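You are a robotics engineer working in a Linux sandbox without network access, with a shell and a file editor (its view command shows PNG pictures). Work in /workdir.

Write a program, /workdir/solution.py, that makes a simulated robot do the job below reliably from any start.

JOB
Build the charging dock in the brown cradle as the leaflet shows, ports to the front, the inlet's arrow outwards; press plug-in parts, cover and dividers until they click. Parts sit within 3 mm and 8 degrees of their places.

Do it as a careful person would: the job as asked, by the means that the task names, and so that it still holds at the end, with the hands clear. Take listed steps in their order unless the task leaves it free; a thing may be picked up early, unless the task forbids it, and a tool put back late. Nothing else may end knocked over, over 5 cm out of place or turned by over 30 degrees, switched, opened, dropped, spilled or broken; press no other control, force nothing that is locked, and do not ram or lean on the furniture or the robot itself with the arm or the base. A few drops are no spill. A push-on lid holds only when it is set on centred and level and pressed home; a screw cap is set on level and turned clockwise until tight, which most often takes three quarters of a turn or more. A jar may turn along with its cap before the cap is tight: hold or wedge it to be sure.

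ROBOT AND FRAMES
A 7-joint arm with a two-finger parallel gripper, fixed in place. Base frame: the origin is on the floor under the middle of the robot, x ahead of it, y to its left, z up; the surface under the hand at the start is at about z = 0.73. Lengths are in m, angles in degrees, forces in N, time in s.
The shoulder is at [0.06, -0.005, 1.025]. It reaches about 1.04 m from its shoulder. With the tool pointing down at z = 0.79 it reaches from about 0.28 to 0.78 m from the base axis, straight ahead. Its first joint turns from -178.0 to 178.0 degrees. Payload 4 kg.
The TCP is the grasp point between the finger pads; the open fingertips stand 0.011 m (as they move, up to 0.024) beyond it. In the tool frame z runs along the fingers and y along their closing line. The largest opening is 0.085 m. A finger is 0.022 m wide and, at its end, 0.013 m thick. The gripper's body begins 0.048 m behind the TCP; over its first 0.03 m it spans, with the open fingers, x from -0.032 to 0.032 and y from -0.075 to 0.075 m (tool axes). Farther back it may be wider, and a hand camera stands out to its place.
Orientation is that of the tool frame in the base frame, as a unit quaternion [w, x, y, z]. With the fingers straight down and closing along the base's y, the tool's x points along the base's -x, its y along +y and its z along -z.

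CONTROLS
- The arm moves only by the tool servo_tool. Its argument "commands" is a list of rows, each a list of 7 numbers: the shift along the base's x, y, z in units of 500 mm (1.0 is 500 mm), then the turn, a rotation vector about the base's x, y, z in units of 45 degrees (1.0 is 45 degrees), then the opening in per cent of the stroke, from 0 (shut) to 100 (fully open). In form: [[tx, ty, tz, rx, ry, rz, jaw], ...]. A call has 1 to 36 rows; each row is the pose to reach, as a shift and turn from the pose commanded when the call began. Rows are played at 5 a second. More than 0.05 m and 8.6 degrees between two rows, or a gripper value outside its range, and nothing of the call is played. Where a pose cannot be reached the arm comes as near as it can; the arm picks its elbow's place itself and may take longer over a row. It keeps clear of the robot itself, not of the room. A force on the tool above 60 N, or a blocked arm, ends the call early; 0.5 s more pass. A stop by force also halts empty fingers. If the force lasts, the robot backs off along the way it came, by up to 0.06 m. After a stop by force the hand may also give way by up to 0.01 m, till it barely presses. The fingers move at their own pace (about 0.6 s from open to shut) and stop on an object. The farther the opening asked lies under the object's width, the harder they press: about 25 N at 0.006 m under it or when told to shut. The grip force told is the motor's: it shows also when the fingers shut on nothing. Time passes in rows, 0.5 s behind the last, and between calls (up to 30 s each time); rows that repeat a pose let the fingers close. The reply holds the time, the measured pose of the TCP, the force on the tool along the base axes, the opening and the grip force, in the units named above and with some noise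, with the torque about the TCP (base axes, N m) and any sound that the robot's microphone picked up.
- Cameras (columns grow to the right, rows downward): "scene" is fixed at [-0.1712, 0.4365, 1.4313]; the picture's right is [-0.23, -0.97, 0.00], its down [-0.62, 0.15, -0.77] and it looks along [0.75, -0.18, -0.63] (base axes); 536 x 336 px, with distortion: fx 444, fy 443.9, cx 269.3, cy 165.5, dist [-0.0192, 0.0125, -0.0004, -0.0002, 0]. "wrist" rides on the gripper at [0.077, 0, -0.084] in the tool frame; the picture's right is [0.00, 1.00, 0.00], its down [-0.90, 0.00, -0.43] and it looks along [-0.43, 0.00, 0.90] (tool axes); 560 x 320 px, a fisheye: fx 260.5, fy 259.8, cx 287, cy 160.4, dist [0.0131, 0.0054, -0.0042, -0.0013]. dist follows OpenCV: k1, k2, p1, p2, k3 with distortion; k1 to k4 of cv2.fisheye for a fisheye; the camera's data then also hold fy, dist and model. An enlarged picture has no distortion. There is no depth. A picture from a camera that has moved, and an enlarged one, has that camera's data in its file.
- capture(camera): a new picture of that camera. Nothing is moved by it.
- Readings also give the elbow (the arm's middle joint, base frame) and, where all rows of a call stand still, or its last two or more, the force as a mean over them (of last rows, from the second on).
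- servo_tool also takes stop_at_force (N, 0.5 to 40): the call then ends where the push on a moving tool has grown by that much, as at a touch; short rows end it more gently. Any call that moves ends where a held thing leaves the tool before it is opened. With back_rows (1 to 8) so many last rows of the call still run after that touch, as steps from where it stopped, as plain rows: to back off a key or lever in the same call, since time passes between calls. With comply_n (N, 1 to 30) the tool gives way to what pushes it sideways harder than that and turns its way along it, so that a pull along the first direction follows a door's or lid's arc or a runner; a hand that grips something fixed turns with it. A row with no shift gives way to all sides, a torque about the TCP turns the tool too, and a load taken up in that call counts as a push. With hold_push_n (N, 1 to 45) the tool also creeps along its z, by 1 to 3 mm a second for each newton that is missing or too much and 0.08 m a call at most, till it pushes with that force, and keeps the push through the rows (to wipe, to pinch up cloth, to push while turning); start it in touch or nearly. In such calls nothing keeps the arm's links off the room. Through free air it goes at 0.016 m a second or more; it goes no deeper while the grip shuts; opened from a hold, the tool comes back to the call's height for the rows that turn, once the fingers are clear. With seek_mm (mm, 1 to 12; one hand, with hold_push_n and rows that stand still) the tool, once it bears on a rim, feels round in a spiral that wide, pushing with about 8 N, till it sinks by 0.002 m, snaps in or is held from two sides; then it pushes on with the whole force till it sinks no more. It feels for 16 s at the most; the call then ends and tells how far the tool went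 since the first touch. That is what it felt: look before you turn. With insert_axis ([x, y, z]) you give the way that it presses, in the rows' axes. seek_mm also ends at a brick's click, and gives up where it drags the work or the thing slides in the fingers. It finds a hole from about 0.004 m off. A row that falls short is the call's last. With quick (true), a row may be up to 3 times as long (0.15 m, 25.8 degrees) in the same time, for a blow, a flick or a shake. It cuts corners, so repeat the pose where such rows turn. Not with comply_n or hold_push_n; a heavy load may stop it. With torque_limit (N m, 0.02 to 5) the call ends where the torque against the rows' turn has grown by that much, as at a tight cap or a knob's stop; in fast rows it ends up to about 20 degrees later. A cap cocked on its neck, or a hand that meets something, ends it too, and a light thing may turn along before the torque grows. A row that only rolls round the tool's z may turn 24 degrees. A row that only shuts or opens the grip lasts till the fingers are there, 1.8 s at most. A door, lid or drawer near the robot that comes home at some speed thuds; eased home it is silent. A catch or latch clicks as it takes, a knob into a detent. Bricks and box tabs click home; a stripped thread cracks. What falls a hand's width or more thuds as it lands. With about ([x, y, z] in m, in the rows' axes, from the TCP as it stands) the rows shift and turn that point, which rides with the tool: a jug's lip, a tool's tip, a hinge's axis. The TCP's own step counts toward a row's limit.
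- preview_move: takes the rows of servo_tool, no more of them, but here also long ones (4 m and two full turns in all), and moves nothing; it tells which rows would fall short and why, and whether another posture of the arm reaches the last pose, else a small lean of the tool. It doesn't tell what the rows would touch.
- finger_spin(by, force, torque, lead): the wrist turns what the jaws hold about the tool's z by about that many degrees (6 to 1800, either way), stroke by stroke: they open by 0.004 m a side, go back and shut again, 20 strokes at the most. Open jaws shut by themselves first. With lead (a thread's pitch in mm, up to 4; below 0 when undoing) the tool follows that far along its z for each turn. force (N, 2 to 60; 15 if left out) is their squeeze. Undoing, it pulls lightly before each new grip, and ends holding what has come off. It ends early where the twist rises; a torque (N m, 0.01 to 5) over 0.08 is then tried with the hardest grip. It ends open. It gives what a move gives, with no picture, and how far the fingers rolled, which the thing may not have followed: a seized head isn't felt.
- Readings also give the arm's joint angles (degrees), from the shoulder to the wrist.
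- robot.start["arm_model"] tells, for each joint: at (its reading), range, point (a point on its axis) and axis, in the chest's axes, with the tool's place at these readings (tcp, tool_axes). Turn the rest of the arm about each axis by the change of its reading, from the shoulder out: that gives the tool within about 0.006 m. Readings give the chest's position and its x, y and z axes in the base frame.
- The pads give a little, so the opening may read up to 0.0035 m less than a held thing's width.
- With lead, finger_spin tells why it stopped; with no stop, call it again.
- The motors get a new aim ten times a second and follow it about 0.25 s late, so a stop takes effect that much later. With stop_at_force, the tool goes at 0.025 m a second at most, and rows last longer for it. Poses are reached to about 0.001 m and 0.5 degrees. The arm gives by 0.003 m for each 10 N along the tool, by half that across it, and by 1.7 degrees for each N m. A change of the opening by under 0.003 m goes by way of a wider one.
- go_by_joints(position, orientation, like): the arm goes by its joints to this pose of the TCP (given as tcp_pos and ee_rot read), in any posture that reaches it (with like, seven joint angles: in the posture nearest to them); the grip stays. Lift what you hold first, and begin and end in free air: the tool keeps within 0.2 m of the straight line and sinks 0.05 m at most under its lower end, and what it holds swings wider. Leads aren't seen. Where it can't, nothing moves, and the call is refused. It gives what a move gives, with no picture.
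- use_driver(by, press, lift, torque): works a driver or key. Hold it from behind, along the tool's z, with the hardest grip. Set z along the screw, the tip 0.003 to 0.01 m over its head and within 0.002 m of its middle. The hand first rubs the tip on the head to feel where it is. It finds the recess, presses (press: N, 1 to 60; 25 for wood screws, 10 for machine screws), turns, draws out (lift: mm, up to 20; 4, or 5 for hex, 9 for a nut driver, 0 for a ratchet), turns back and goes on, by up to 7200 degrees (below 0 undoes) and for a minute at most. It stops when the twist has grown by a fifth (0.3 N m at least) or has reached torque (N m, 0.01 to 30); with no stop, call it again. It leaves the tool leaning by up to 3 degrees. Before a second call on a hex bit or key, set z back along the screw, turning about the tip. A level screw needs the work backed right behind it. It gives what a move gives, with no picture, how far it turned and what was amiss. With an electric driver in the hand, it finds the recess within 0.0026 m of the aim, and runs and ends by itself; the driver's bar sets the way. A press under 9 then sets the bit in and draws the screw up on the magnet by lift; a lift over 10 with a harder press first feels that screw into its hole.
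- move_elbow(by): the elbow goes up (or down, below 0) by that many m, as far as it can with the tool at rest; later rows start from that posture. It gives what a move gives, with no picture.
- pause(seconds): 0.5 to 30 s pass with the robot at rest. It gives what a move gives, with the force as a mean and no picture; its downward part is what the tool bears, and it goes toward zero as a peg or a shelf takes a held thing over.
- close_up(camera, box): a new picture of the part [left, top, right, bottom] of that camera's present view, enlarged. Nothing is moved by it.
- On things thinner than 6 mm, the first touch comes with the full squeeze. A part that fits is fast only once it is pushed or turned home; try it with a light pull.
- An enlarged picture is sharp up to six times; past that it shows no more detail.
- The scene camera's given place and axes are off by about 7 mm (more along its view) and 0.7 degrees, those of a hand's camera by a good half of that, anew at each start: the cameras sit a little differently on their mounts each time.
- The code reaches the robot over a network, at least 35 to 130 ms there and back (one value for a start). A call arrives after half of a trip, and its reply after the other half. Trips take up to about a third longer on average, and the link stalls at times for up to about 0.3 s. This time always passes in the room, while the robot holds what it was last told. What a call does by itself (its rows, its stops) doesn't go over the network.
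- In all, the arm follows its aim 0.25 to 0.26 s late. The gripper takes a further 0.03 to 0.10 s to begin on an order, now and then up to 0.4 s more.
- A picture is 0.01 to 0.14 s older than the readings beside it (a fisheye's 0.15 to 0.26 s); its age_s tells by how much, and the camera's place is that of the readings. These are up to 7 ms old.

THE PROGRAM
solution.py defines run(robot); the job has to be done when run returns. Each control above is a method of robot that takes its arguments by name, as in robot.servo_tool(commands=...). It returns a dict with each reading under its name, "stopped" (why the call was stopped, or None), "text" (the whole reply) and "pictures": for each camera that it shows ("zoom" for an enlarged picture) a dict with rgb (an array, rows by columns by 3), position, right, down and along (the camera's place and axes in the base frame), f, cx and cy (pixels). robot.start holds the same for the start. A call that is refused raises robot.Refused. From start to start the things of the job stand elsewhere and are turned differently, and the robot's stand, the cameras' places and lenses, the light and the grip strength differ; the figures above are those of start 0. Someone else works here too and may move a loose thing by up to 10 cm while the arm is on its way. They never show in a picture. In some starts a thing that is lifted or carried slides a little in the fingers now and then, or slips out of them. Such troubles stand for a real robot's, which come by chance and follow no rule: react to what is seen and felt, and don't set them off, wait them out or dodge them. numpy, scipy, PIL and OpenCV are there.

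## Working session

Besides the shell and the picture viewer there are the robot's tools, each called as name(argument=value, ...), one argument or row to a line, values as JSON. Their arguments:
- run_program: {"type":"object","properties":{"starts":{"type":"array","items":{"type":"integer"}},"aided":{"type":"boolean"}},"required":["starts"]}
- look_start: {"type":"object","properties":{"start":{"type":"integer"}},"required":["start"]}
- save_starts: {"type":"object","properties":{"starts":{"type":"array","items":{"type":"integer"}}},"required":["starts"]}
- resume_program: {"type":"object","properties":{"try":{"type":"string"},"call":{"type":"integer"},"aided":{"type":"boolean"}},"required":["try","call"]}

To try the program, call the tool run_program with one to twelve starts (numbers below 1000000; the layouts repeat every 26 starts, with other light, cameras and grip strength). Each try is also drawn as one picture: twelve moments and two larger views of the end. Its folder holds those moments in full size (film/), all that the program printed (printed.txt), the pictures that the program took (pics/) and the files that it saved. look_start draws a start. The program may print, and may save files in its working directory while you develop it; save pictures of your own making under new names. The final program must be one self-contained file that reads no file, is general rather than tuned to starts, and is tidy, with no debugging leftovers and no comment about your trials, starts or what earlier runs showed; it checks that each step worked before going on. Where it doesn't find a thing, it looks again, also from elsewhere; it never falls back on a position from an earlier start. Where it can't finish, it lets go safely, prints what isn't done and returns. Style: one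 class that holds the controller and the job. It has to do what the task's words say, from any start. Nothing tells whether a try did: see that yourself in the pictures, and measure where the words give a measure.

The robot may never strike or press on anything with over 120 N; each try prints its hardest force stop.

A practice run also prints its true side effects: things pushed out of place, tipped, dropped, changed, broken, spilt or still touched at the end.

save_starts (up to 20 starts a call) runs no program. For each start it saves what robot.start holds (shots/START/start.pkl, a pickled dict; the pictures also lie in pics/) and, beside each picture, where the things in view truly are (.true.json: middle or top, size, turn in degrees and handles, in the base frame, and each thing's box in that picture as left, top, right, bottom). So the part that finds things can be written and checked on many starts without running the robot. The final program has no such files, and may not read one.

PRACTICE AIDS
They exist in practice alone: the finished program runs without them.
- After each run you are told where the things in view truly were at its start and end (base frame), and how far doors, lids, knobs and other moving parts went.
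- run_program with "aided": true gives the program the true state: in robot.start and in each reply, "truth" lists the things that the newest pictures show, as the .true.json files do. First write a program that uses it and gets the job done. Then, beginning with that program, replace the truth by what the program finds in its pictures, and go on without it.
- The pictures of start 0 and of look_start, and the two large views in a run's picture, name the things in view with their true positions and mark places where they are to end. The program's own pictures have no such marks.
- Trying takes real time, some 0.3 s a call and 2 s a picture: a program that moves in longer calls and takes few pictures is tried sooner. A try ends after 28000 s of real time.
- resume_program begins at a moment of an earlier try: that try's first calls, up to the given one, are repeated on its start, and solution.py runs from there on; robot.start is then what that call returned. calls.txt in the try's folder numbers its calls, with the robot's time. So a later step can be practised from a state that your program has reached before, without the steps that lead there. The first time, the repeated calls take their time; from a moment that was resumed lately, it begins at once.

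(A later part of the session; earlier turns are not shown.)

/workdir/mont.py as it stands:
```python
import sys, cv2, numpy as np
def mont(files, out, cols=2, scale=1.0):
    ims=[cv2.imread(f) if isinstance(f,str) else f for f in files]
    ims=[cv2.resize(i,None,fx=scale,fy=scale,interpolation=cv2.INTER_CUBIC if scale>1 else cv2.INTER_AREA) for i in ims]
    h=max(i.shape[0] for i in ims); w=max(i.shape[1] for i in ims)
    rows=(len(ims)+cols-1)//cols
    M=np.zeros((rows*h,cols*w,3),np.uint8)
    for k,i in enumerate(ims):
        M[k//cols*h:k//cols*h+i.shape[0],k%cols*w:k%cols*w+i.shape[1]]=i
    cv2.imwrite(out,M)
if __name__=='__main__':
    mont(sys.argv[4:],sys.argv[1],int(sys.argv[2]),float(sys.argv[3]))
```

```bash
cd /workdir; sed -n 1,260p src/60_job.py
```

```text
# ---------------------------------------------------------------- the controller and the job

REGRIP = 5.0
RAKE_LIFT = 30.0


class Trouble(Exception):
    """A step did not go as planned; it may be tried anew."""


class OutOfSight(Trouble):
    """The hand's camera cannot be brought to see a place."""


class DockBuilder:
    """Finds the parts, plans a grip for each and builds the dock in the leaflet's order. Units: mm, degrees, N."""

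    def __init__(self, robot):
        self.robot = robot
        model = robot.start['arm_model']
        shoulder = np.add(robot.start['chest position'], (*model['point'][0][:2], model['point'][1][2]))
        self.arm = Record(shoulder=1000 * shoulder, limits=np.array(model['range']))
        self.lens = robot.start['pictures']['wrist']
        self.mount = CAMERA_ON_TOOL
        self.opening = STROKE
        self.bench = None
        self.things = [Record(kind=kind, shape=SHAPES[kind], pose=None, seat=None, fell=False, laid=False, failed=[])
                       for kind in [*BY_CRADLE, *(step.kind for step in STEPS)]]
        self.held = None
        self.unseen = NO_BOXES
        self.snaps = 0
        self.surveyed = []
        self.mirages = {}
        self.note(robot.start)
        self.aim = self.tool

    # ------------------------------------------------------------ moving

    def note(self, reply):
        """Takes in the readings of a reply."""
        w, x, y, z = reply['ee_rot']
        self.tool = pose(1000 * np.array(reply['tcp_pos']), Rotation.from_quat([x, y, z, w]).as_matrix())
        self.joints = np.array(reply['joint angles'], float)
        self.width = 1000 * reply['width']
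        self.snaps += 'snap' in reply.get('text', '').partition('heard:')[2].partition('\n')[0]
        self.reply = reply
        return reply

    def play(self, shift, spin, shares, **options):
        """Plays rows that are shares of a shift and a turn, and keeps track of the commanded pose."""
        row = np.concatenate([np.divide(shift, 500), np.divide(spin, 45)])
        commands = [[*(share * row).tolist(), 100 * self.opening / STROKE] for share in shares]
        reply = self.note(self.robot.servo_tool(commands=commands, **options))
        gone = self.tool[:3, 3] - self.aim[:3, 3]
        share = gone @ shift / (np.dot(shift, shift) + 1e-9) if reply['stopped'] else 1
        self.aim = pose(self.aim[:3, 3] + share * np.array(shift), rotation(share * np.array(spin)) @ self.aim[:3, :3])
        astray = np.linalg.norm(self.aim[:3, 3] - self.tool[:3, 3]) > 2.5 + 0.4 * np.linalg.norm(reply['ft_force'])
        if astray or 'now the measured' in reply['text']:
            self.aim = self.tool
        return not reply['stopped']

    def move(self, goal, speed=60, **options):
        """Goes straight to a pose, easing in at the end; returns whether nothing stopped it."""
        shift, spin = goal[:3, 3] - self.aim[:3, 3], rotation_vector(goal[:3, :3] @ self.aim[:3, :3].T)
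        count = int(np.clip(np.ceil(max(np.linalg.norm(shift) / (0.2 * speed), np.linalg.norm(spin) / 5)), 1, 34))
        return self.play(shift, spin, [(i + 0.8) / count for i in range(count)] + [1], **options)

    def feel(self, goal, force, speed):
        """Goes straight towards a pose till the tool meets this force; returns whether it got there."""
        return self.move(goal, speed, stop_at_force=force)

    def rise(self, height, speed=60, **options):
        return self.move(shifted(self.aim, (0, 0, height)), speed, **options)

    def settle(self):
        self.note(self.robot.pause(seconds=0.5))

    def set_opening(self, opening):
        self.opening = float(np.clip(opening, 0, STROKE))
        self.play(np.zeros(3), np.zeros(3), [0])

    def obstacles(self, *but):
        """The boxes of the furniture and of all things that are not in the hand, leaving out some."""
        return np.vstack([placed(np.vstack([TABLE, FURNITURE]), self.bench), self.unseen, self.boxes_of_things(*but)])

    def boxes_of_things(self, *but):
        return np.vstack([NO_BOXES] + [placed(t.shape.boxes, t.pose) for t in self.things
                                       if t.pose is not None and not any(t is o for o in (self.held, *but))])

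    def load(self):
        """The boxes of the hand with what it holds, in the tool's frame."""
        boxes = hand_boxes(self.width)
        return boxes if self.held is None else np.vstack([boxes, placed(self.held.shape.boxes, self.held.in_hand)])

    def path(self, first, second, count):
        """So many stops, each a pose with its joint angles, on the way by the joints from one stop to another."""
        errors = [T[:3, 3] - tool_at(self.arm, q)[:3, 3] for T, q in (first, second)]
        return [(shifted(tool_at(self.arm, q), error), q)
                for error, q in zip(np.linspace(*errors, count), np.linspace(first[1], second[1], count))]

    def overhang(self, T):
        """How far a pose lies outside the part of the table where a falling part could be picked up again."""
        point, (low, high) = apply(inverse(self.bench), T[:3, 3])[:2], np.transpose(WORK_AREA)
        return max((low + 45 - point).max(), (point - high + 45).max(), 0)

    def route(self, goal, joints, over_table):
        """The stops of a clear way by the joints to a pose; None if there is none."""
        load, around = self.load(), self.obstacles()
        leeway = max(self.overhang(self.tool), self.overhang(goal)) + 10 if over_table else np.inf

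        def clear(first, second):
            sweep = np.abs(second[1] - first[1]).max()
            for T, _ in self.path(first, second, int(sweep / 3) + 4)[1:]:
                away = min(length(T[:3, 3] - end[:3, 3]) + 2 * angle_between(T, end) for end in (self.tool, goal))
                if self.overhang(T) > leeway or gap(placed(load, T), around, 45) < min(12 + sweep / 4, 40, away / 4):
                    return False
            return True

        def legs(first, second):
            stops = self.path(first, second, 13)
            points = np.array([T[:3, 3] for T, _ in stops])
            swing = length(points - np.linspace(points[0], points[-1], 13)).max()
            if swing < 150 and points[:, 2].min() > points[[0, -1], 2].min() - 25:
                return [second]
            return legs(first, stops[6]) + legs(stops[6], second)

        def stop(q):
            q = np.clip(q, self.arm.limits[:, 0] + 4, self.arm.limits[:, 1] - 4)
            return tool_at(self.arm, q), q

        ends, E, ways = (self.joints, joints), np.eye(7), [[]]
        for by, joint in itertools.product((6, 12, 20, 30), (3, 5)):
            lifted = [q + by * (E[joint] * np.sign(q[joint]) - E[1]) for q in np.linspace(*ends, 11)]
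            ways += [[stop(lifted[i]) for i in chosen] for chosen in ((5,), (1,), (9,), (0, 10))]
        for shoulder, elbow in ((40, 60), (30, 70), (30, 90), (15, 100), (0, 110)):
            ways.append([stop(np.array([q[0], shoulder, 0, elbow, *q[4:]])) for q in ends])
        for way in ways:
            pairs = list(itertools.pairwise([(self.tool, self.joints), *way, (goal, joints)]))
            if all(clear(*pair) for pair in pairs):
                return [leg for pair in pairs for leg in legs(*pair)]
        return None

    def swing(self, goal, joints):
        """Goes by the joints to a pose, or by rows along that way where this is refused; returns whether it got there."""
        x, y, z, w = Rotation.from_matrix(goal[:3, :3]).as_quat().tolist()
        try:
            self.note(self.robot.go_by_joints(position=(goal[:3, 3] / 1000).tolist(), orientation=[w, x, y, z], like=joints.tolist()))
            self.aim = self.tool if self.reply['stopped'] else pose(goal[:3, 3], self.tool[:3, :3])
        except self.robot.Refused:
            trace('refused', self.joints, joints.round(), goal[:3, 3].round())
            stops = self.path((self.tool, self.joints), (goal, joints), int(np.abs(joints - self.joints).max() / 25) + 2)
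            for T in [T for T, _ in stops[1:-1]] + [goal]:
                if not self.move(T, 120) or length(T[:3, 3] - self.tool[:3, 3]) > 10:
                    break
        if self.reply['stopped']:
            stopped = self.reply['stopped']
            self.rise(15)
            raise Trouble('the arm was stopped on its way: ' + stopped)
        return length(goal[:3, 3] - self.tool[:3, 3]) < 5 and angle_between(goal, self.tool) < 3

    def travel(self, goal, then=()):
        """Goes to a pose through free air, in a posture that also suits the poses that follow it."""
        q, strain = postures(self.arm, [goal, *then], 0)
        jumps = np.abs(np.diff(q, axis=0)).max(2).sum(0) if len(then) else 0
        cost = strain.max(0) + np.abs(q[0] - self.joints).max(1) / 150 + jumps / 60
        cost = np.where(np.isfinite(cost), cost, 100 + strain[0])
        choices = [q[0, i] for i in np.argsort(cost)[:4] if np.isfinite(cost[i])]
        for attempt in range(self.held is None, 3):
            higher = shifted(self.aim, (0, 0, 60))
            if attempt == 2 and choices and higher[2, 3] < TABLE_HEIGHT + 300 and np.isfinite(strain_of(self.arm, higher)):
                self.feel(higher, 10, 60)
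            for joints in choices:
                legs = self.route(goal, joints, over_table=attempt == 0)
                if legs and all(self.swing(*leg) for leg in legs):
                    return
        raise Trouble('there is no clear way for the arm')

    # ------------------------------------------------------------ looking

    def snap(self, point, size):
        """An enlarged picture from the hand, of a field of about this size round a point."""
        local = apply(inverse(self.tool @ self.mount), point)
        distance, lens = np.linalg.norm(local), self.lens
        middle = (lens['cx'], lens['cy']) + lens['f'] * np.arccos(local[2] / distance) * unit(local[:2])
        limit = np.array(lens['rgb'].shape[1::-1])
        half = np.clip(lens['f'] * np.arctan(size / 2 / distance), 40, limit.min() / 2)
        middle = np.clip(middle, half, limit - half)
        picture = self.robot.close_up(camera='wrist', box=[*map(float, middle - half), *map(float, middle + half)])
        picture = picture['pictures']['zoom']
        tool = pose(self.tool[:3, 3], camera_of(picture)[:3, :3] @ CAMERA_ON_TOOL[:3, :3].T)
        hand = grown(finger_boxes(self.width), 1.0 if self.held else 3.0)
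        view = make_view(picture['rgb'], tool @ self.mount, picture['f'], picture['cx'], picture['cy'], distance,
                         placed(hand, inverse(self.mount)))
        view.tool = tool
        return view

    def look(self, points, size, distance, slant=20, unlike=(), but=(), room=20, across=None):
        """Goes to where the hand's camera has a clear view of some points, unlike other views, and takes a picture.

        across is a direction that the view should have, either way round.
        """
        points = np.reshape(points, (-1, 3))
        middle, load, around = points.mean(0), self.load(), self.obstacles(*but)
        options = np.array(list(itertools.product(range(0, 360, 20), (3, 15, 27, 40, 52), (8, 20), (1, 1.3))))
        tools = np.array([outlook(middle, h, s, distance * far, up) for h, s, up, far in options])
        eyes = tools[:, :3, :3] @ CAMERA_ON_TOOL[:3, 3] + tools[:, :3, 3]
        q, strain = postures(self.arm, tools)
        cost = (strain + np.abs(q - self.joints).max(2) / 100).min(1)
        cost += np.abs(options[:, 1] - slant) / 15 + options[:, 2] / 20 + 4 * options[:, 3]
        if across is not None:
            cost += 15 * np.maximum(0.6 - np.abs(unit(eyes - middle) @ across), 0)
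        for view in unlike:
            apart = np.degrees(np.arccos(np.clip(unit(eyes - middle) @ unit(view.camera[:3, 3] - middle), -1, 1)))
            turned = np.array([angle_between(T, view.tool) for T in tools])
            cost += np.maximum(40 - apart, 0) / 4 + np.maximum(80 - turned, 0) / (30 if size > 200 else 100)
        usable = []
        for i in np.argsort(cost):
            if np.isinf(cost[i]) or len(usable) > 2 and cost[i] > sorted(usable)[2][0]:
                break
            if gap(placed(load, tools[i]), self.obstacles(), room + 1) > room:
                usable.append((cost[i] + 8 * hidden(points, eyes[i], around).mean(), i))
        for _, i in sorted(usable)[:3]:
            try:
                self.travel(tools[i])
                self.settle()
                return self.snap(middle, size)
            except Trouble as trouble:
                print('Looking from elsewhere:', trouble)
        raise OutOfSight('there is no place to look from')

    def find_bench(self):
        """The cradle's rough pose, from the fixed camera."""
        rows, columns = self.robot.start['pictures']['scene']['rgb'].shape[:2]
        picture = self.robot.close_up(camera='scene', box=[0, 0, columns, rows])['pictures']['zoom']
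        views = [make_view(picture['rgb'], camera_of(picture), picture['f'], picture['cx'], picture['cy'], 1000)]
        seeds = peaks(views, 'brown', level_grid(np.eye(4), (-900, 1000), (-1000, 1000), TABLE_HEIGHT + 12, 8), 70)
        starts = [flat(x, y, TABLE_HEIGHT, yaw) for x, y, _ in seeds[:5] for yaw in range(0, 360, 20)]
        best = climb(BENCH, starts, views, (30, 15, 8, 4), 1) if starts else None
        return best[0] if starts and likeness(BENCH, best, views, 3)[0] > 0.85 else None

    def survey(self):
        """Pictures of the whole work area, each part of it from two sides that differ from those of the last time."""
        middles = apply(self.bench, STATIONS) + (0, 0, 10)
        views = [[view] for view in self.surveyed] or [[] for _ in STATIONS]
        order = range(len(STATIONS))
        for i, slant in [(i, 10) for i in order] + [(i, 33) for i in order[::-1]]:
            views[i].append(self.look(middles[i], 280, 260, slant, views[i], room=40))
        self.surveyed = [Record(camera=v[-1].camera, tool=v[-1].tool) for v in views]
        return [view for pair in views for view in pair[-2:]]

    # ------------------------------------------------------------ knowing where things are

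    def all_of(self, *kinds):
        return [thing for thing in self.things if thing.kind in kinds]

    def one(self, kind):
        return self.all_of(kind)[0]
```

```bash
cd /workdir; sed -n 261,489p src/60_job.py
```

```text
    def loose(self, *kinds):
        return [thing for thing in self.all_of(*kinds or COUNTS) if not thing.seat]

    def seek(self, kind, count, views, area, *but):
        """Up to count things of a kind in views of an area, apart from the known ones."""
        level = ('cradle', 'tray') + ('case', 'cover') * (kind not in LARGE)
        bases = [t for t in self.things if t.pose is not None and (t.kind in level or t.seat) and not any(t is o for o in but)]
        ground = [placed(TABLE, self.bench)] + [placed(t.shape.boxes, t.pose) for t in bases]
        firm = ground[:1] + [boxes for t, boxes in zip(bases, ground[1:]) if t.kind == 'cradle']
        seats = [s for s in STANDS + STEPS if s.host == 'tray' or self.one(s.host).seat] if kind in PLATES else []
        slots = [[place.pose @ pose(R=turn(1, lean)) for lean in (0, -7, 7, -14, 14)] for place in self.places_for(seats, kind, False)
                 if gap(placed(SHAPES[kind].boxes, place.pose), self.boxes_of_things(*self.all_of(*LARGE, 'cradle'), *but)) > 0]
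        world = Record(ground=np.vstack(ground), firm=np.vstack(firm), loose=self.boxes_of_things(*bases, *but), slots=slots,
                       screens=self.obstacles(*but)[1:], mirages=self.mirages.get(kind, ()))
        return search(kind, count, views, area, world)

    def find_workplace(self):
        """Finds the cradle, the tray and the leaflet, calibrates the hand's camera on them and takes stock."""
        self.bench = self.find_bench()
        if self.bench is None:
            raise Trouble('the cradle was not found')
        cradle, tray, leaflet = map(self.one, BY_CRADLE)
        for thing in (cradle, tray, leaflet):
            thing.pose = self.bench @ BY_CRADLE[thing.kind]
        self.unseen = placed(span(*WORK_AREA, (0, 65)), self.bench)
        views = self.survey()
        views.append(self.look(apply(tray.pose, (0, 20, 14)), 240, 250, slant=52, room=25))
        for thing in (cradle, tray):
            thing.pose = climb(thing.shape, nearby(thing.shape, thing.pose, views), views, (5, 2.5), 1)[0]
        for reach in (8, 5, 8, 5):
            self.mount = calibrate([cradle, tray], views, self.mount, (reach, 0.75 * reach, 3.5, 3, 2, 1.2, 0.8))
            borne_out = min(support(t.shape, t.pose, views_of(t.shape, t.pose, views)) for t in (cradle, tray))
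            trace('calibrated', differ(CAMERA_ON_TOOL, self.mount), '%.2f' % borne_out)
            if reach < 8 and borne_out > 0.65:
                break
        if borne_out < 0.55:
            raise Trouble("the hand's camera could not be calibrated")
        self.bench, self.unseen = cradle.pose, NO_BOXES
        guesses = nearby(leaflet.shape, self.bench @ BY_CRADLE['leaflet'], views)
        leaflet.pose = best_fit(leaflet.shape, guesses, views, NO_BOXES, LEVEL, (5, 3, 1.5))[1]
        self.take_stock(views)
        if any(thing.pose is None for thing in self.things):
            self.take_stock(self.survey())

    def find_tray(self, views):
        """Brings the tray's pose up to date, if these pictures show it."""
        tray = self.one('tray')
        near, screens = views_of(tray.shape, tray.pose, views), self.boxes_of_things(tray)
        found = [best_fit(tray.shape, [tray.pose], near, screens, LEVEL, (4, 2, 1.2, 0.7))]
        if found[0][0] < 0.7:
            found += self.seek('tray', 1, views, level_grid(self.bench, *WORK_AREA, 0, 6), tray, *self.loose())
        trace('tray', *['%.2f %s' % (score, differ(tray.pose, T)) for score, T in found])
        score, T = max(found, key=lambda f: f[0])
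        tray.pose = T if score > 0.5 else tray.pose

    def take_stock(self, views):
        """Checks the loose things against pictures of the whole work area, and looks there for the missing ones."""
        self.find_tray(views)
        for thing in self.loose():
            if thing.pose is not None:
                near, screens = views_of(thing.shape, thing.pose, views), self.boxes_of_things(thing)
                score, T = best_fit(thing.shape, [thing.pose], near, screens, STANDING)
                thing.pose = T if score > 0.55 else None
        for kind in COUNTS:
            missing = [thing for thing in self.loose(kind) if thing.pose is None]
            found = self.seek(kind, len(missing), views, level_grid(self.bench, *WORK_AREA, 0, 3)) if missing else ()
            for thing, (score, T) in zip(missing, found):
                trace('found', kind, '%.2f' % score, apply(T, thing.shape.middle).round())
                thing.pose = T if score > 0.45 else None

    def search_near(self, thing):
        """Looks for a thing within a hand's length of where it was."""
        x, y, _ = apply(inverse(self.bench) @ thing.pose, thing.shape.middle)
        point = apply(self.bench, (*np.clip((x, y), *np.transpose(WORK_AREA) + [[60], [-60]]), 0))
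        thing.pose, thing.laid, views = None, False, []
        for slant in (10, 30, 30):
            views.append(self.look(point + (0, 0, 10), 330, 280, slant, views, room=40))
        tray = self.one('tray')
        if plumb(point[None], placed(tray.shape.boxes, tray.pose)).any():
            self.find_tray(views)
        reach = 130 + thing.shape.size.max() / 2
        for score, T in self.seek(thing.kind, 1, views, level_grid(flat(*point), *[(-reach, reach)] * 2, 0, 3)):
            trace('found near', thing.kind, '%.2f' % score, apply(T, thing.shape.middle).round())
            thing.pose = T if score > 0.5 else None

    def locate(self, thing):
        """Makes sure of a loose thing's pose, searching farther and farther if it is gone; returns close pictures of it."""
        views, thing.fell = None, False
        if thing.pose is not None:
            views = self.inspect(thing)
            if not views:
                print(f'The {thing.kind} is not where it was; looking round.')
                self.search_near(thing)
                views = thing.pose is not None and self.inspect(thing)
        if not views:
            thing.pose = None
            self.take_stock(self.survey())
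            views = thing.pose is not None and self.inspect(thing)
        if not views:
            raise Trouble(f'the {thing.kind} was not found')
        return views

    def inspect(self, thing):
        """Looks closely at a loose thing till its pose is sure; returns the pictures, or None if it is not there."""
        shape, views = thing.shape, []
        size, distance = (1.25 * shape.size[0], 240) if thing.kind in LARGE else (60 + shape.size.max(), 180)
        sided = thing.kind not in EITHER_WAY
        for slant in (15, 38, 38, 27):
            points = apply(thing.pose, shape.middle + 0.45 * shape.size * SIGNS)
            across = thing.pose[:3, TELLING_AXES[thing.kind]] if views and thing.kind in TELLING_AXES else None
            try:
                views.append(self.look(points, size, distance, slant, views, [thing], across=across))
            except OutOfSight:
                break
            if len(views) < 2:
                continue
            area = level_grid(flat(*points.mean(0)[:2], self.bench[2, 3]), *[(-size / 3, size / 3)] * 2, 0, 2)
            found = self.seek(thing.kind, 1, views, area, thing)
            screens = self.obstacles(thing)[1:]
            score, T = max(found + [best_fit(shape, [thing.pose], views, screens, odds=lambda T: 0.97)], key=lambda f: f[0])
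            if score < 0.3 + 0.2 * (len(views) > 2):
                trace('inspect', thing.kind, '%.2f' % score)
                break
            if score > 0.5:
                thing.pose, sure = T, not sided or lead(thing.kind, T, views, screens) > 0.05
                trace('inspect', thing.kind, '%.2f lead %.2f' % (score, lead(thing.kind, T, views, screens)))
                if score > (0.69, 0.64, 0.55)[len(views) - 2] and (sure or len(views) == 4 and thing.kind not in LARGE):
                    return views
        self.mirages.setdefault(thing.kind, []).append(apply(thing.pose, shape.middle))
        return None

    # ------------------------------------------------------------ planning

    def places_for(self, seats, kind, turned):
        """The seats of a kind that are free, as places; with turned, each of them either way round."""
        places = []
        for seat, yaw in itertools.product([s for s in seats if s.kind == kind], (0, 180) if turned else (0,)):
            host = self.one(seat.host)
            places.append(Record(host=host, seat=seat, local=seat.pose @ flat(0, 0, 0, yaw)))
            places[-1].pose = host.pose @ places[-1].local
        return places

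    def free_stands(self, thing):
        """Slots of the tray in which a thing can be stood, the roomiest first."""
        places, others = self.places_for(STANDS, thing.kind, True), self.boxes_of_things(thing, self.one('tray'))
        room = [gap(placed(thing.shape.boxes, p.pose), others, 22) for p in places]
        return [places[i] for i in np.argsort(np.negative(room), kind='stable') if room[i] > 8][:8]

    def free_spots(self, thing, as_it_is):
        """Batch after batch of places on the bare table where a thing can be laid, as it is or else on a steady face."""
        shape, others = thing.shape, self.obstacles(thing)[1:]
        steady = FACES_DOWN[3:5] if thing.kind in PLATES else FACES_DOWN[thing.kind in BLADED:]
        nearest = max(steady, key=lambda R: R[2] @ thing.pose[2, :3])
        attitudes = np.unique([nearest] + steady[:thing.kind not in LARGE + PLATES], axis=0)
        grid = level_grid(self.bench, (-335, 320), (-205, 150), 0, 10).reshape(-1, 3)
        for radius, first_yaw in ((540, 0), (660, 22), (600, 11), (450, 34)):
            awkward, places = np.abs(length((grid - self.arm.shoulder)[:, :2]) - radius) / 60, []
            fresh = np.ones(len(grid), bool)
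            for R, yaw in itertools.product([thing.pose[:3, :3]] if as_it_is else attitudes, range(first_yaw, 360, 45)):
                T = flat(0, 0, 0, yaw) @ resting(shape, R)
                room = gaps(placed(box(shape.middle, shape.size), T) + np.pad(grid, ((0, 0), (0, 12))), others, 50)
                best = np.argmax(room / 6 - awkward)
                if room[best] > 10:
                    places.append(Record(host=None, seat=None, pose=shifted(T, grid[best])))
                    fresh &= length(grid - grid[best]) > 60
            grid = grid[fresh] if fresh.any() else grid
            yield places

    def plan(self, thing, goals, grips):
        """The first move on the best way of bringing a thing to one of some places; without any, of putting it aside."""
        around = self.obstacles(thing)
        weakness = grips.weakness + sum(4 * (np.abs(grips.tools - T)[:, :3] / (0.3, 0.3, 0.3, 6) < 1).all((1, 2)) for T in thing.failed)

        def rate(place, among=True):
            place.costs, place.margins, place.joints = grip_costs(self.arm, grips, place.pose, around, among)
            if place.seat and place.seat.clicks:
                place.costs += 6 * (1 + (place.pose @ grips.tools)[:, 2, 2])
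            return place

        def best_move(start, places):
            moves = [Record(cost=np.inf)]
            for place in places:
                costs = start.costs + weakness + np.abs(place.joints - start.joints).max(1) / 150 + place.costs + place.rest
                i = costs.argmin()
                moves.append(Record(cost=costs[i], place=place, grip=grips.tools[i], width=grips.widths[i], rough=grips.rough,
                                    margins=(start.margins[i], place.margins[i]), risk=(start.costs + weakness)[i]))
            return min(moves, key=lambda move: move.cost)

        start = Record(pose=thing.pose, seat=None, costs=np.zeros(1), margins=np.zeros(1), joints=self.joints)
        if thing is not self.held and np.isinf(rate(start).costs).all():
            return None
        for goal in goals:
            rate(goal).rest = 4 * REGRIP * (np.abs(grips.tools[:, 0, 2]) > 0.3) * (thing.kind in PLATES)
        places, move = list(goals), best_move(start, goals)
        batches = itertools.chain([[] if grips.rough else self.free_stands(thing)], self.free_spots(thing, grips.rough))
        for enough in (2, 3.7, 6, 8, 12):
            if move.cost < enough * REGRIP:
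                break
            onward = list(places)
            for place in next(batches):
                rate(place, True if goals else np.isfinite(start.costs))
                lying = place.host is None and abs(place.pose[2, 2]) < 0.9
                place.rest = REGRIP + (best_move(place, onward).cost if goals else REGRIP * lying)
                places.append(place)
            move = best_move(start, places)
        return move if np.isfinite(move.cost) else None

    def plan_raking(self, thing):
        """The hand's first and last pose for raking a small thing to where it has more room and is nearer to the arm."""
        around, strokes = self.obstacles(thing), []
        for heading in range(0, 360, 15):
            way = turn(2, heading)[:, 0]
            stops = [shifted(thing.pose, distance * way + (0, 0, 2)) for distance in range(0, 101, 10)]
            rooms = np.array([gap(placed(thing.shape.boxes, T), around[1:], 40) for T in stops])
            far = np.array([abs(length((T[:3, 3] - self.arm.shoulder)[:2]) - 540) / 40 + self.overhang(T) / 10 for T in stops])
            merits = np.where(np.minimum.accumulate(rooms) < min(rooms[0], 2) - 0.5, -np.inf, rooms / 6 - far)
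            if merits.argmax() > 1:
                strokes.append((merits.max(), 10 * merits.argmax() * way))
        for _, stroke in sorted(strokes, key=lambda found: -found[0])[:10]:
            tools, costs = rake_starts(thing.shape, thing.pose, unit(stroke))
            for shift in (np.zeros(3), (0, 0, RAKE_LIFT), stroke / 2, stroke, stroke + (0, 0, 2 * RAKE_LIFT)):
                for some in np.array_split(np.arange(len(tools)), len(tools) // 2000 + 1) if len(tools) else ():
                    room = room_for(pose(shift) @ tools[some], np.zeros(len(some)), 0, around)
                    costs[some] += strain_of(self.arm, pose(shift) @ tools[some]) / 5 + np.where(room > 1, 3 / np.maximum(room, 1), np.inf)
                best = np.argsort(costs)[:min(500, np.isfinite(costs).sum())]
                tools, costs = tools[best], costs[best]
            if len(tools):
                return tools[0], shifted(tools[0], stroke)
        return None
```

```bash
cd /workdir; cat src/70_handle.py
```

```text
    # ------------------------------------------------------------ handling

    def confirm(self, thing, views):
        """Looks at a thing from over it, sharpens its pose and returns whether it is still there."""
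        shape, screens = thing.shape, self.obstacles(thing)[1:]
        self.settle()
        view = self.snap(apply(thing.pose, shape.middle), 60 + shape.size.max())
        score, T = best_fit(shape, [thing.pose], [view], screens, (1, 1, 0.5, 1, 1, 3))
        trace('hover', thing.kind, 'verdict %.2f' % score, 'change', differ(thing.pose, T, at=shape.middle), 'view', view.number)
        if score < 0.45 or np.linalg.norm(apply(T, shape.middle) - apply(thing.pose, shape.middle)) > 2:
            return False
        T = fit(shape, thing.pose, views + [view], screens, (1.2, 0.7))
        if angle_between(T, levelled(shape, T)) < 2.5:
            T = fit(shape, levelled(shape, T), views + [view], screens, (0.7,), (levelled(shape, T), np.eye(3), (2, 2, 2, 0.1, 0.1, 3)))
        thing.pose = T
        return True

    def let_go(self, opening):
        """Opens the fingers and draws them away."""
        self.set_opening(opening)
        self.held = None
        self.move(drawn_back(self.aim), 40)
        self.rise(18)

    def pick(self, thing, move, views):
        """Grips a thing as planned and lifts it."""
        opening = move.width + 2 * move.margins[0]
        self.set_opening(opening)
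        self.travel(hovering(thing.pose @ move.grip), [thing.pose @ move.grip])
        if not self.confirm(thing, views):
            raise Trouble(f'the {thing.kind} has moved')
        goal, grazing = thing.pose @ move.grip, lies_flat(thing.kind, thing.pose)
        self.move(drawn_back(goal), 50)
        self.feel(shifted(goal, (0, 0, grazing)), 5, 20)
        if length(self.tool[:3, 3] - goal[:3, 3]) > 2 + grazing:
            self.let_go(opening)
            raise Trouble(f'the fingers met something at the {thing.kind}')
        if grazing:
            if not self.feel(shifted(goal, (0, 0, -6)), 2.5, 8):
                goal[2, 3] = self.tool[2, 3] + 0.4 - goal[2, 2] * (tip_of(move.width) - tip_of(opening))
            self.move(goal, 20)
        self.set_opening(0)
        self.settle()
        trace('gripped', thing.kind, 'width %.1f for %.1f' % (self.width, move.width), 'off', differ(goal, self.tool))
        least = thing.shape.size.min() if move.rough else move.width
        if not least - min(3, least / 2) < self.width < move.width + 1.5:
            self.let_go(opening)
            raise Trouble(f'the fingers did not close well on the {thing.kind}')
        thing.in_hand = shifted(inverse(move.grip), (inverse(self.tool) @ goal)[:3, 3] * (1, 0, 1))
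        self.held, thing.width = thing, self.width
        if not self.rise(18, 25, stop_at_force=12) and self.holds():
            self.let_go(opening)
            raise Trouble(f'the {thing.kind} is stuck')
        self.rise(27)

    def holds(self):
        """Whether the held thing is still between the fingers; notes where it is, or where it fell."""
        thing = self.held
        thing.pose = self.tool @ thing.in_hand
        if self.width > 0.5 * min(thing.width, thing.shape.size.min()):
            return True
        print(f'The {thing.kind} has slipped out.')
        self.held, thing.fell = None, True
        thing.pose = shifted(thing.pose, (0, 0, self.bench[2, 3] + 10 - apply(thing.pose, thing.shape.middle)[2]))
        return False

    def refit(self, host, view):
        """Brings the pose of a thing that takes a part up to date."""
        screens = np.vstack([self.obstacles(host)[1:], placed(self.held.shape.boxes, view.tool @ self.held.in_hand)])
        play = 4 if host.kind == 'tray' else 1.5
        T = fit(host.shape, host.pose, [view], screens, (play, play / 2, 0.7, 0.7), (host.pose, np.eye(3), (play / 2, play / 2, 0.02, 0.01, 0.01, 0.4)))
        trace('refit', host.kind, differ(host.pose, T), '%.2f' % support(host.shape, T, [view], screens))
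        if host.kind == 'tray' and support(host.shape, T, [view], screens) < 0.3:
            self.find_tray(self.survey())
            raise Trouble('the tray was not where it had been')
        host.pose = T
        view.items = [(host.kind, T), (self.held.kind, self.held.pose)]  #dev
        trace('slide', true_slide(self.held.kind, self.held.pose, view.tool), 'view', view.number)

    def insert(self, goal, seat):
        """Lowers the held thing into its seat, feeling for the way in; returns whether it is home."""
        snaps = self.snaps

        def height():
            return self.tool[2, 3] - goal[2, 3]

        def home():
            return self.snaps > snaps if seat.clicks else height() < seat.depth / 2

        def press(force):
            if self.feel(shifted(self.aim, (0, 0, -height() - 4 - 0.35 * force)), force, 8):
                self.move(shifted(self.aim, (0, 0, self.tool[2, 3] - self.aim[2, 3])), 20)

        def wriggle(force, reach):
            self.play(np.zeros(3), np.zeros(3), [0] * 3, hold_push_n=force, seek_mm=reach, insert_axis=[0, 0, -1])

        def short_by(low, high):
            return not home() and low < height() < high and self.held and self.holds()

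        if self.feel(shifted(goal, (0, 0, seat.depth + 4)), 4, 25):
            press(4)
        if short_by(-9, seat.depth - 0.5):
            press(10 if seat.clicks else 7)
        if short_by(seat.depth - 1.5, seat.depth + 8):
            wriggle(8, 3)
        for force in (16, 24) if seat.clicks else (7,):
            if short_by(-9, seat.depth - 0.5):
                press(force)
        if short_by(-9, seat.depth + 8):
            wriggle(16 if seat.clicks else 8, 4)
        if home() and not seat.clicks and height() > 1.5:
            press(6)
        return home()

    def stand(self, goal, seat):
        """Tries the held thing in a slot of the tray, lightly since the tray slides; returns whether it has gone in."""
        along = unit(np.cross(goal[:3, 1], (0, 0, 1)))
        offsets = sorted(itertools.product(np.arange(-6, 7) * 0.7, (0, -0.8, 0.8)), key=lambda o: abs(o[0]) + 3 * abs(o[1]))
        heights = {}

        def lower(offset):
            over = shifted(goal, offset[0] * along + offset[1] * np.cross(along, (0, 0, 1)))
            if heights:
                self.rise(seat.depth + 2.5, 30)
                self.move(shifted(over, (0, 0, self.aim[2, 3] - over[2, 3])), 30)
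            elif not self.feel(shifted(over, (0, 0, seat.depth + 4)), 3, 25):
                return self.tool[2, 3] - goal[2, 3]
            self.feel(shifted(over, (0, 0, -10)), 3, 10)
            return self.tool[2, 3] - goal[2, 3]

        for offset in offsets[:23]:
            heights[offset] = lower(offset)
            best = min(heights, key=heights.get)
            if not self.holds():
                break
            if heights[best] < max(seat.depth - 1.5, max(heights.values()) - 0.6 * seat.depth):
                return best is offset or lower(best) < heights[best] + 1.5
        return False

    def put(self, thing, move):
        """Sets the held thing down at its planned place, presses it home if it clicks there, and lets go."""
        place, seat = move.place, move.place.seat
        for attempt in range(3):
            goal = place.pose @ inverse(thing.in_hand)
            above = shifted(goal, (0, 0, 28 + (seat.depth if seat else 6)))
            if attempt:
                self.rise(above[2, 3] - self.aim[2, 3], 25)
            else:
                self.travel(above, [goal])
            self.settle()
            if not self.held or not self.holds():
                raise Trouble(f'the {thing.kind} is no longer in the hand')
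            if not seat:
                self.goal = goal  #dev
                if self.feel(shifted(goal, (0, 0, 8)), 3, 25):
                    self.feel(shifted(goal, (0, 0, -10)), 3, 10)
                break
            self.refit(place.host, self.snap(apply(thing.pose, thing.shape.middle) - (0, 0, 15), 130))
            place.pose = place.host.pose @ place.local
            goal = place.pose @ inverse(thing.in_hand)
            self.goal = goal  #dev
            self.move(shifted(goal, (0, 0, self.aim[2, 3] - goal[2, 3])), 40)
            if (self.stand if seat.host == 'tray' else self.insert)(goal, seat):
                break
        else:
            self.rise(40, 25)
            raise Trouble(f'the {thing.kind} would not go into the {seat.host}')
        self.goal = None  #dev
        trace('put', thing.kind, differ(place.pose, self.tool @ thing.in_hand))
        self.let_go(max(thing.width, move.width) + 2 * move.margins[1])
        thing.pose, thing.laid = place.pose, not seat

    def is_seated(self, thing):
        """Looks from over a thing, and in doubt from the sides, whether it sits where it should."""
        shape, screens, size = thing.shape, self.obstacles(thing)[1:], 60 + thing.shape.size.max()
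        middle = apply(thing.pose, shape.middle)
        self.settle()
        views = [self.snap(middle, size)]
        while True:
            score, T = best_fit(shape, [thing.pose], views, screens, (1, 1, 0.05, 0.1, 0.1, 1.5))
            trace('after', thing.kind, differ(thing.pose, T), '%.2f %.2f lead %.2f' % (support(shape, T, views, screens), score, lead(thing.kind, T, views, screens)), 'view', views[-1].number)
            views[-1].items = [(thing.kind, T)]  #dev
            near = np.linalg.norm(T[:3, 3] - thing.pose[:3, 3]) < 2.5 and angle_between(T, thing.pose) < 5
            right_way = lead(thing.kind, T, views, screens) > (0.08 if thing.kind == 'inlet' else -0.05)
            if near and score > 0.35 and support(shape, T, views, screens) > 0.5 and (right_way or thing.kind in EITHER_WAY):
                thing.pose = T if thing.kind in LARGE else thing.pose
                return True
            if len(views) == 3:
                return False
            views.append(self.look(apply(thing.pose, shape.hull), size, 200, 20, views, [thing]))

    def shift(self, thing, move, views):
        """Carries out a move; after a trouble with it, the same grip is shunned."""
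        trace('plan', thing.kind, '>', move.place.seat and move.place.seat.host, 'rough' * move.rough, 'cost %.1f' % move.cost, 'w %.1f' % move.width, 'margins', np.array(move.margins),
              'tilts %.0f %.0f' % tuple(180 - tilt_of(T @ move.grip) for T in (thing.pose, move.place.pose)))
        thing.failed.append(move.grip)
        thing.laid = False
        self.pick(thing, move, views)
        self.put(thing, move)
        thing.failed.pop()

    def put_aside(self):
        """Sets down whatever is still in the hand."""
        self.settle()
        if self.held and self.holds():
            thing = self.held
            grip = [(inverse(thing.in_hand), thing.width, 0)]
            move = self.plan(thing, [], grip_set(grip)) or self.plan(thing, [], grip_set(grip, rough=True))
            if move is None:
                raise Trouble(f'there is no place to put the {thing.kind} down')
            self.put(thing, move)

    # ------------------------------------------------------------ the job

    def next_move(self, thing, goals):
        """A move towards the goals, or else one that brings the thing out to where it can be gripped well."""
        if lies_flat(thing.kind, thing.pose):
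            thing.pose = bedded(thing.shape, thing.pose, self.obstacles(thing))
        options = [thing.pose]
        if thing.kind == 'wall' and thing.pose[2, 2] < 0.7:
            options.append(thing.pose @ pose(2 * thing.shape.middle, turn(0, 180)))
        moves = []
        for T in options:
            thing.pose = T
            moves.append(self.plan(thing, goals, grips_of(thing.kind)))
        move, thing.pose = min(zip(moves, options), key=lambda found: found[0].cost if found[0] else np.inf)
        if (move is None or move.risk > 2.6 * REGRIP) and thing.kind not in LARGE and not thing.laid:
            move = self.plan(thing, [], grabs_of(thing.shape, thing.pose)) or move
        return move

    def rake(self, thing, start, end):
        """Pushes a thing over the table with the shut fingers."""
        trace('rake', thing.kind, start[:3, 3].round(), end[:3, 3].round(), start[:3, 2])
        self.set_opening(0)
        self.travel(shifted(end, (0, 0, 2 * RAKE_LIFT)), [start, end])
        if self.feel(shifted(start, (0, 0, RAKE_LIFT)), 4, 25) and self.feel(start, 4, 25):
            self.feel(end, 8, 25)
            thing.pose = shifted(thing.pose, (self.tool[:3, 3] - start[:3, 3]) * (1, 1, 0))
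            self.move(shifted(self.aim, 6 * unit(start[:3, 3] - end[:3, 3])), 25)
        self.rise(RAKE_LIFT)
        self.move(shifted(end, (0, 0, 2 * RAKE_LIFT)))
        self.set_opening(STROKE / 2)
        thing.laid = False

    def make_room(self, thing):
        """Puts aside a close neighbour of a thing that cannot be gripped, or else rakes the thing out."""
        boxes = placed(thing.shape.boxes, thing.pose)
        others = [(gap(boxes, placed(t.shape.boxes, t.pose), 80), t) for t in self.loose() if t is not thing and t.pose is not None]
        stroke = thing.kind not in LARGE and self.plan_raking(thing)
        for distance, other in sorted(others, key=lambda found: found[0])[:3]:
            if distance < (25 if stroke else 80):
                views = self.locate(other)
                move = self.next_move(other, [])
                if move:
                    return self.shift(other, move, views)
        if not stroke:
            raise Trouble(f'there is no way to grip the {thing.kind}')
        return self.rake(thing, *stroke)

    def bring(self, thing, step=None):
        """Brings a thing to a step's seat, regripping it on the way if need be; without a step, puts it aside."""
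        for _ in range(6):
            views = self.locate(thing)
            goals = self.places_for([step], thing.kind, thing.kind in EITHER_WAY) if step else []
            if any(np.abs(apply(thing.pose, thing.shape.hull) - apply(g.pose, thing.shape.hull)).max() < 1.5 for g in goals):
                return
            move = self.next_move(thing, goals)
            if move is None:
                self.make_room(thing)
                continue
            self.shift(thing, move, views)
            if step is None or move.place.seat is step:
                return
        raise Trouble(f'the {thing.kind} could not be brought to its place')

    def fit_part(self, step):
        """Does one step of the leaflet."""
        self.put_aside()
        for thing in self.loose():
            if thing.fell:
                self.locate(thing)
        shape = SHAPES[step.kind]
        room = placed(box(shape.middle + (0, 0, 20), shape.size + (10, 10, 40)), self.one(step.host).pose @ step.pose)
        for thing in self.loose():
            if thing.kind != step.kind and thing.pose is not None and gap(placed(thing.shape.boxes, thing.pose), room) < 0:
                self.bring(thing)

        def trouble_with(thing):
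            if thing.pose is None:
                return np.inf
            boxes = placed(thing.shape.boxes, thing.pose)
            return len(thing.failed) + tilt_of(thing.pose) / 90 - gap(boxes, self.obstacles(thing, self.one('tray'))[1:]) / 25 - 9 * (gap(boxes, room, 40) < 40)

        thing = min(self.loose(step.kind), key=trouble_with)
        self.bring(thing, step)
        if not self.is_seated(thing):
            raise Trouble(f'the {thing.kind} does not sit in its place')
        thing.seat = step

    def persist(self, task, *arguments, tries):
        """Does a task, anew after each trouble; returns whether it was done."""
        for _ in range(tries):
            try:
                task(*arguments)
                return True
            except (Trouble, self.robot.Refused) as trouble:
                print('Trouble:', trouble)
        return False

    def release(self):
        """Lowers the held thing where it is till it bears on something, and lets go."""
        self.feel(shifted(self.aim, (0, 0, self.bench[2, 3] - self.aim[2, 3])), 3, 25)
        self.let_go(self.width + 12)

    def retire(self):
        """Lets go and takes the hand away from the work."""
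        if not self.persist(self.put_aside, tries=2) and self.held:
            self.release()
        self.travel(min((outlook(apply(self.bench, (0, -40, 0)), heading, 15, 340, 0) for heading in range(0, 360, 30)),
                        key=lambda T: strain_of(self.arm, T)[0] + angle_between(T, self.tool) / 90))

    def build(self):
        to_do = list(STEPS)
        if self.persist(self.find_workplace, tries=3):
            while to_do and self.persist(self.fit_part, to_do[0], tries=9):
                to_do.pop(0)
            self.persist(self.retire, tries=2)
        print('Not fitted: ' + ', '.join(step.kind for step in to_do) if to_do else 'The dock is built.')


def run(robot):
    DockBuilder(robot).build()
```

```bash
cd /workdir; cat lib.py; cat t53.py; cat dev/log.py; cat ed.py; cat strip.py
```

```text
import pickle,json,glob,time,sys,os
open('/workdir/tmp/all.py','w').write(''.join(open(_f).read() for _f in sorted(glob.glob('/workdir/src/*.py'))))
exec(compile(open('/workdir/tmp/all.py').read(),'/workdir/tmp/all.py','exec'))
def trace(*a): print(*a)
def differ(A, B, frame=None, at=(0, 0, 0)):
    R = (A if frame is None else frame)[:3, :3]
    d = R.T @ (apply(B, at) - apply(A, at)); r = R.T @ rotation_vector(B[:3, :3] @ A[:3, :3].T)
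    return '(%.1f %.1f %.1f | %.1f %.1f %.1f)' % (*d, *r)
from mont import mont
np.set_printoptions(suppress=True,linewidth=170,precision=2)
def true_cradle(s):
    w=[x for x in json.load(open(f'/workdir/shots/{s%26}/pics/000_scene.true.json'))['things'] if x['name']=='insulating wall'][0]
    return flat(w['centre'][0]*1000,w['centre'][1]*1000,730,w['yaw'])@flat(204.35,100.9)
class _Lazy:
    def __init__(s,L,mount): s.L=L; s.mount=mount
    def __len__(s): return len(s.L)
    def __getitem__(s,i):
        if isinstance(i,slice): return [s[k] for k in range(len(s.L))[i]]
        l=s.L[i]; rgb=cv2.imdecode(l['png'],1); v=make_view(rgb,l['tool']@(l['mount'] if s.mount is None else s.mount),l['f'],*l['middle'],l['distance'],l['hand'])
        v.rgb=rgb; v.tool=l['tool']; v.log=l; v.number=i; return v
def load_log(run,mount=None):
    d=pickle.load(open(f'/workdir/runs/{run}/log.pkl','rb')); d['views']=_Lazy(d['views'],mount); return Record(**d)
def draw(v,items=(),text=None,mask=False):
    im=v.rgb[:,:,::-1].copy()
    if mask: im[v.covered>0,2]=150
    for sh,T in items:
        for p in outline(sh,T,v).pixels: cv2.circle(im,tuple(int(round(c*16)) for c in p),14,(0,255,255),-1,cv2.LINE_AA,4)
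    if text: cv2.putText(im,str(text),(4,18),0,0.6,(255,0,255),2)
    return im

def restore(state,s=0):
    st=pickle.load(open(f'/workdir/shots/{s}/start.pkl','rb')); b=DockBuilder(Record(start=st)); d=pickle.loads(state)
    vars(b).update(d); b.things=[Record(**dict({"laid":False,**t},shape=SHAPES[t['kind']],seat=t['seat'] and STEPS[t['seat']-1])) for t in d['things']]
    b.held=None if d['held'] is None else b.things[d['held']]
    return b
# finder test on moments after drops: t53.py [case numbers]
from lib import *
CASES=[('024_start9',(99,100,101),'divider'),('024_start4',(74,75,76),'divider'),('024_start4',(97,98,99),'divider'),('024_start4',(118,119,120,121),'divider'),
 ('024_start4',(66,67),'divider'),('023_start11',(203,204,205),'divider'),('023_start13',(163,164,165),'divider'),('023_start13',(188,189,190),'divider'),
 ('024_start16',(28,29),'case'),('024_start16',(31,32,33),'case'),('024_start10',(142,143),'cover'),('024_start10',(145,146,147),'cover'),('024_start10',(64,65),'cover'),('024_start4',(55,56),'cover'),
 ('024_start17',(74,75),'orange'),('024_start17',(69,70),'orange'),('024_start4',(33,34),'wall'),('024_start4',(38,39),'wall'),('024_start9',(59,60),'board'),('024_start16',(168,169),'fan'),
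 ('024_start14',(79,80,81),'blue'),('024_start14',(56,57,58),'fuse'),('024_start15',(112,113,114),'cover'),('023_start4',(125,126,127),'orange')]
def setup(k):
    run,nums,kind=CASES[k]; d=load_log(run); views=[d.views[n] for n in nums]; l=views[-1].log; b=restore(l['state'],int(run.split('start')[1])); b.mirages={}
    ts=b.loose(kind); lost=[t for t in ts if t.pose is None]
    th=lost[0] if lost else min(ts,key=lambda t:length(apply(t.pose,t.shape.middle)-l['point']))
    th.pose=None; reach=130+th.shape.size.max()/2 if l['size']>300 else l['size']/3
    return b,th,views,level_grid(flat(*l['point'][:2],b.bench[2,3]),*[(-reach,reach)]*2,0,3 if l['size']>300 else 2)
if __name__=='__main__':
    ims=[]
    for k in map(int,sys.argv[1:]) if sys.argv[1:] else range(len(CASES)):
        b,th,views,area=setup(k); t0=time.time(); f=b.seek(th.kind,1,views,area,th); Bi=inverse(b.bench)
        print(k,CASES[k][0][2:],th.kind,*['%.2f %s z-axis %s'%(s,apply(Bi@T,th.shape.middle).round(),(Bi@T)[:3,2]) for s,T in f],'%.1fs'%(time.time()-t0),flush=True)
        for v in views[:2] if len(views)<3 else views[1:3]:
            if f:
                c=cropped([v],apply(f[0][1],th.shape.middle),45+1.3*th.shape.size.max()); v=c[0] if c else v
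            ims.append(cv2.resize(draw(v,[(th.shape,T) for s,T in f],'%d %.2f'%(k,f[0][0] if f else 0)),(256,256)))
    mont(ims,'tmp/a.png',6,1)


import pickle, time, re as _re, traceback as _tb, builtins as _bi
np.set_printoptions(suppress=True, linewidth=200, precision=2)
_LOG, _VIEWS, _T0, _B, _STATES = [], [], time.time(), [], {}
_TRACE = open('trace.txt', 'w')
_NAMES = {'dock case':'case','main board':'board','mains inlet':'inlet','insulating wall':'wall','small fan':'fan','fuse carrier':'fuse','heat sink':'sink','blue port module':'blue','orange port module':'orange','dock cover':'cover','teal divider':'divider'}
def trace(*a):
    _bi.print('%4.0f' % (_B[0].reply['t'] if _B else 0), *a, file=_TRACE, flush=True)
def print(*a):
    trace('!!', *a)
    if str(a[0]).startswith(('Not', 'The dock')): _bi.print(*a)
def differ(A, B, frame=None, at=(0, 0, 0)):
    R = (A if frame is None else frame)[:3, :3]
    d = R.T @ (apply(B, at) - apply(A, at)); r = R.T @ rotation_vector(B[:3, :3] @ A[:3, :3].T)
    return '(%.1f %.1f %.1f | %.1f %.1f %.1f)' % (*d, *r)
def true_slide(kind, T, tool):
    c = apply(T, SHAPES[kind].middle)
    xs = [x for x in _WRAP.truth or () if _NAMES.get(x['name']) == kind]
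    if not xs: return None
    x = min(xs, key=lambda x: np.linalg.norm(np.array(x['centre']) * 1000 - c)); e = tool[:3, :3].T @ (np.array(x['centre']) * 1000 - c)
    if np.linalg.norm(e) > 30: return None
    return '%s tilt %d%s' % (e.round(1), x['tilt'], ' SLID' if np.linalg.norm(e) > 1.8 or abs(x['tilt'] - tilt_of(T)) > 3.5 else '')
_snap = DockBuilder.snap
_make_view = make_view
def make_view(rgb, *a, **k):
    v = _make_view(rgb, *a, **k); v.hand = a[5] if len(a) > 5 else NO_BOXES
    return v
def _flush():
    if _VIEWS: _LOG[-1]['items'] = getattr(_VIEWS.pop(), 'items', None)
def _snap2(self, point, size):
    _flush()
    v = _snap(self, point, size)
    _LOG.append(dict(png=cv2.imencode('.jpg', v.rgb, [cv2.IMWRITE_JPEG_QUALITY, 95, cv2.IMWRITE_JPEG_SAMPLING_FACTOR, cv2.IMWRITE_JPEG_SAMPLING_FACTOR_444])[1], tool=v.tool, mount=self.mount, f=v.f, middle=v.middle, distance=v.distance, hand=v.hand,
                     width=self.width, point=point, size=size, joints=self.joints, t=self.reply['t'], truth=_WRAP.truth, call=_WRAP.n, state=_state(self),
                     things=[(t.kind, t.pose, bool(t.seat)) for t in self.things], held=self.held and (self.held.kind, self.held.in_hand)))
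    v.number = len(_LOG) - 1; _VIEWS.append(v)
    return v
DockBuilder.snap = _snap2
_fit_part = DockBuilder.fit_part
def _fit_part2(self, step):
    n = [step is s for s in STEPS].index(True)
    trace('=== step', n, step.kind, 'call', _WRAP.n, 'real %.0f' % (time.time() - _T0))
    _STATES[_WRAP.n] = _state(self)
    if _LOG: _save()
    return _fit_part(self, step)
DockBuilder.fit_part = _fit_part2
def _save(**k):
    _flush()
    pickle.dump(dict(views=_LOG, states=_STATES, **k), open('log.pkl', 'wb'))
class _Wrap:
    """Counts calls and writes those in contact to the trace."""
    def __init__(s, robot): s.r = robot; s.start = robot.start; s.Refused = robot.Refused; s.n = 0; s.truth = None; s.texts = open('texts.txt', 'w')
    def __getattr__(s, name):
        def call(**k):
            r = getattr(s.r, name)(**k)
            s.n += 1
            s.truth = r.get('truth', s.truth)
            _bi.print('#%d' % s.n, name, {a: (len(b), np.round(np.multiply(b[-1], (500, 500, 500, 45, 45, 45, .85)), 1).tolist()) if a == 'commands' else b for a, b in k.items() if a not in ('box',)}, '\n', r.get('text'), file=s.texts, flush=True)
            goal = getattr(_B[0], 'goal', None) if _B else None
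            heard = _re.findall('heard: (.*)', r.get('text', ''))
            if 'tcp_pos' in r and name != 'close_up' and (r.get('stopped') or heard or 'short' in r['text'] or 'seek_mm' in k):
                d = goal is not None and (1000 * np.array(r['tcp_pos']) - goal[:3, 3]).round(1)
                why = (r.get('stopped') or '').split(': ', 1)[-1]
                trace('  #%d' % s.n, name[:5], *['%s%s' % (a[:4], b) for a, b in k.items() if a in ('stop_at_force', 'hold_push_n', 'seek_mm')], 'at', d, 'F %.0f' % np.linalg.norm(r['ft_force']), 'w %.1f' % (1000 * r['width']), 'touch' if 'as much as' in why else why[:70], *heard, 'SHORT' * ('short' in r['text']))
            return r
        return call
def _state(b):
    return pickle.dumps({k: v for k, v in dict(vars(b), held=b.held and [t is b.held for t in b.things].index(True), things=[dict(vars(t), shape=None, seat=t.seat and 1 + [t.seat is s for s in STEPS].index(True)) for t in b.things]).items() if k not in ('robot', 'reply', 'lens') and not callable(v)})
def _begin(robot):
    global _WRAP
    _WRAP = _Wrap(robot)
    if 'wrist' not in robot.start.get('pictures', {}):
        _WRAP.start = dict(_START, **{k: v for k, v in robot.start.items() if k != 'pictures'}, pictures=robot.capture(camera='wrist')['pictures'])
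    b = DockBuilder(_WRAP); _B.append(b)
    if 'STATE' in globals():
        import base64
        d = pickle.loads(base64.b64decode(STATE)); keep = {k: getattr(b, k) for k in ('tool', 'aim', 'joints', 'width')}
        blank = vars(b.things[0]); vars(b).update(d); vars(b).update(keep)
        b.things = [Record(**{**blank, **t, 'shape': SHAPES[t['kind']], 'seat': t['seat'] and STEPS[t['seat'] - 1]}) for t in d['things']]
        b.held = None if d['held'] is None else b.things[d['held']]
    return b
def run(robot):
    b = _begin(robot)
    try:
        if 'STATE' in globals():
            b.find_workplace = lambda: None
            _fit = b.fit_part
            b.fit_part = lambda step: None if any(t.seat is step for t in b.things) else _fit(step)
        b.build()
    except Exception:
        trace(_tb.format_exc()); _bi.print(_tb.format_exc()[-300:])
    import resource; trace('end real %.0f cpu %.0f MB %d' % (time.time() - _T0, time.process_time(), resource.getrusage(resource.RUSAGE_SELF).ru_maxrss // 1024))
    _save()
_START = {'arm_model': {'point': [[0.06, 0.0, -0.1284], [0.0598, -0.0054, 0.0], [0.1688, -0.0162, 0.1797], [0.2749, -0.0156, 0.3615], [0.4333, 0.1108, 0.3122], [0.5153, 0.1725, 0.2862], [0.5152, 0.1727, 0.1187]], 'range': [[-175.0, 175.0], [-126.0, 126.0], [-175.0, 175.0], [2.0, 145.0], [-175.0, 175.0], [-117.0, 117.0], [-175.0, 175.0]]}, 'chest position': [0.0001, 0.0002, 1.0247]}
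def sub(f,a,b,n=1):
    s=open(f).read(); assert s.count(a)==n,(f,a,s.count(a)); open(f,'w').write(s.replace(a,b))
def between(f,a,b,new):
    s=open(f).read(); i=s.index(a); j=s.index(b,i) if b else len(s); open(f,'w').write(s[:i]+new+s[j:])
"""Builds the tidy solution.py from src."""
import glob,re,ast
text=''.join(open(f).read() for f in sorted(glob.glob('/workdir/src/*.py')))
lines=text.split('\n'); drop=set()
for node in ast.walk(ast.parse(text)):
    if isinstance(node,ast.Expr) and isinstance(node.value,ast.Call) and getattr(node.value.func,'id','')=='trace':
        drop|=set(range(node.lineno-1,node.end_lineno))
out='\n'.join(l for i,l in enumerate(lines) if i not in drop and not l.endswith('#dev'))
open('/workdir/solution.py','w').write(out); ast.parse(out); print(len(out.split('\n')),'lines; longest',max(map(len,out.split('\n'))))
```

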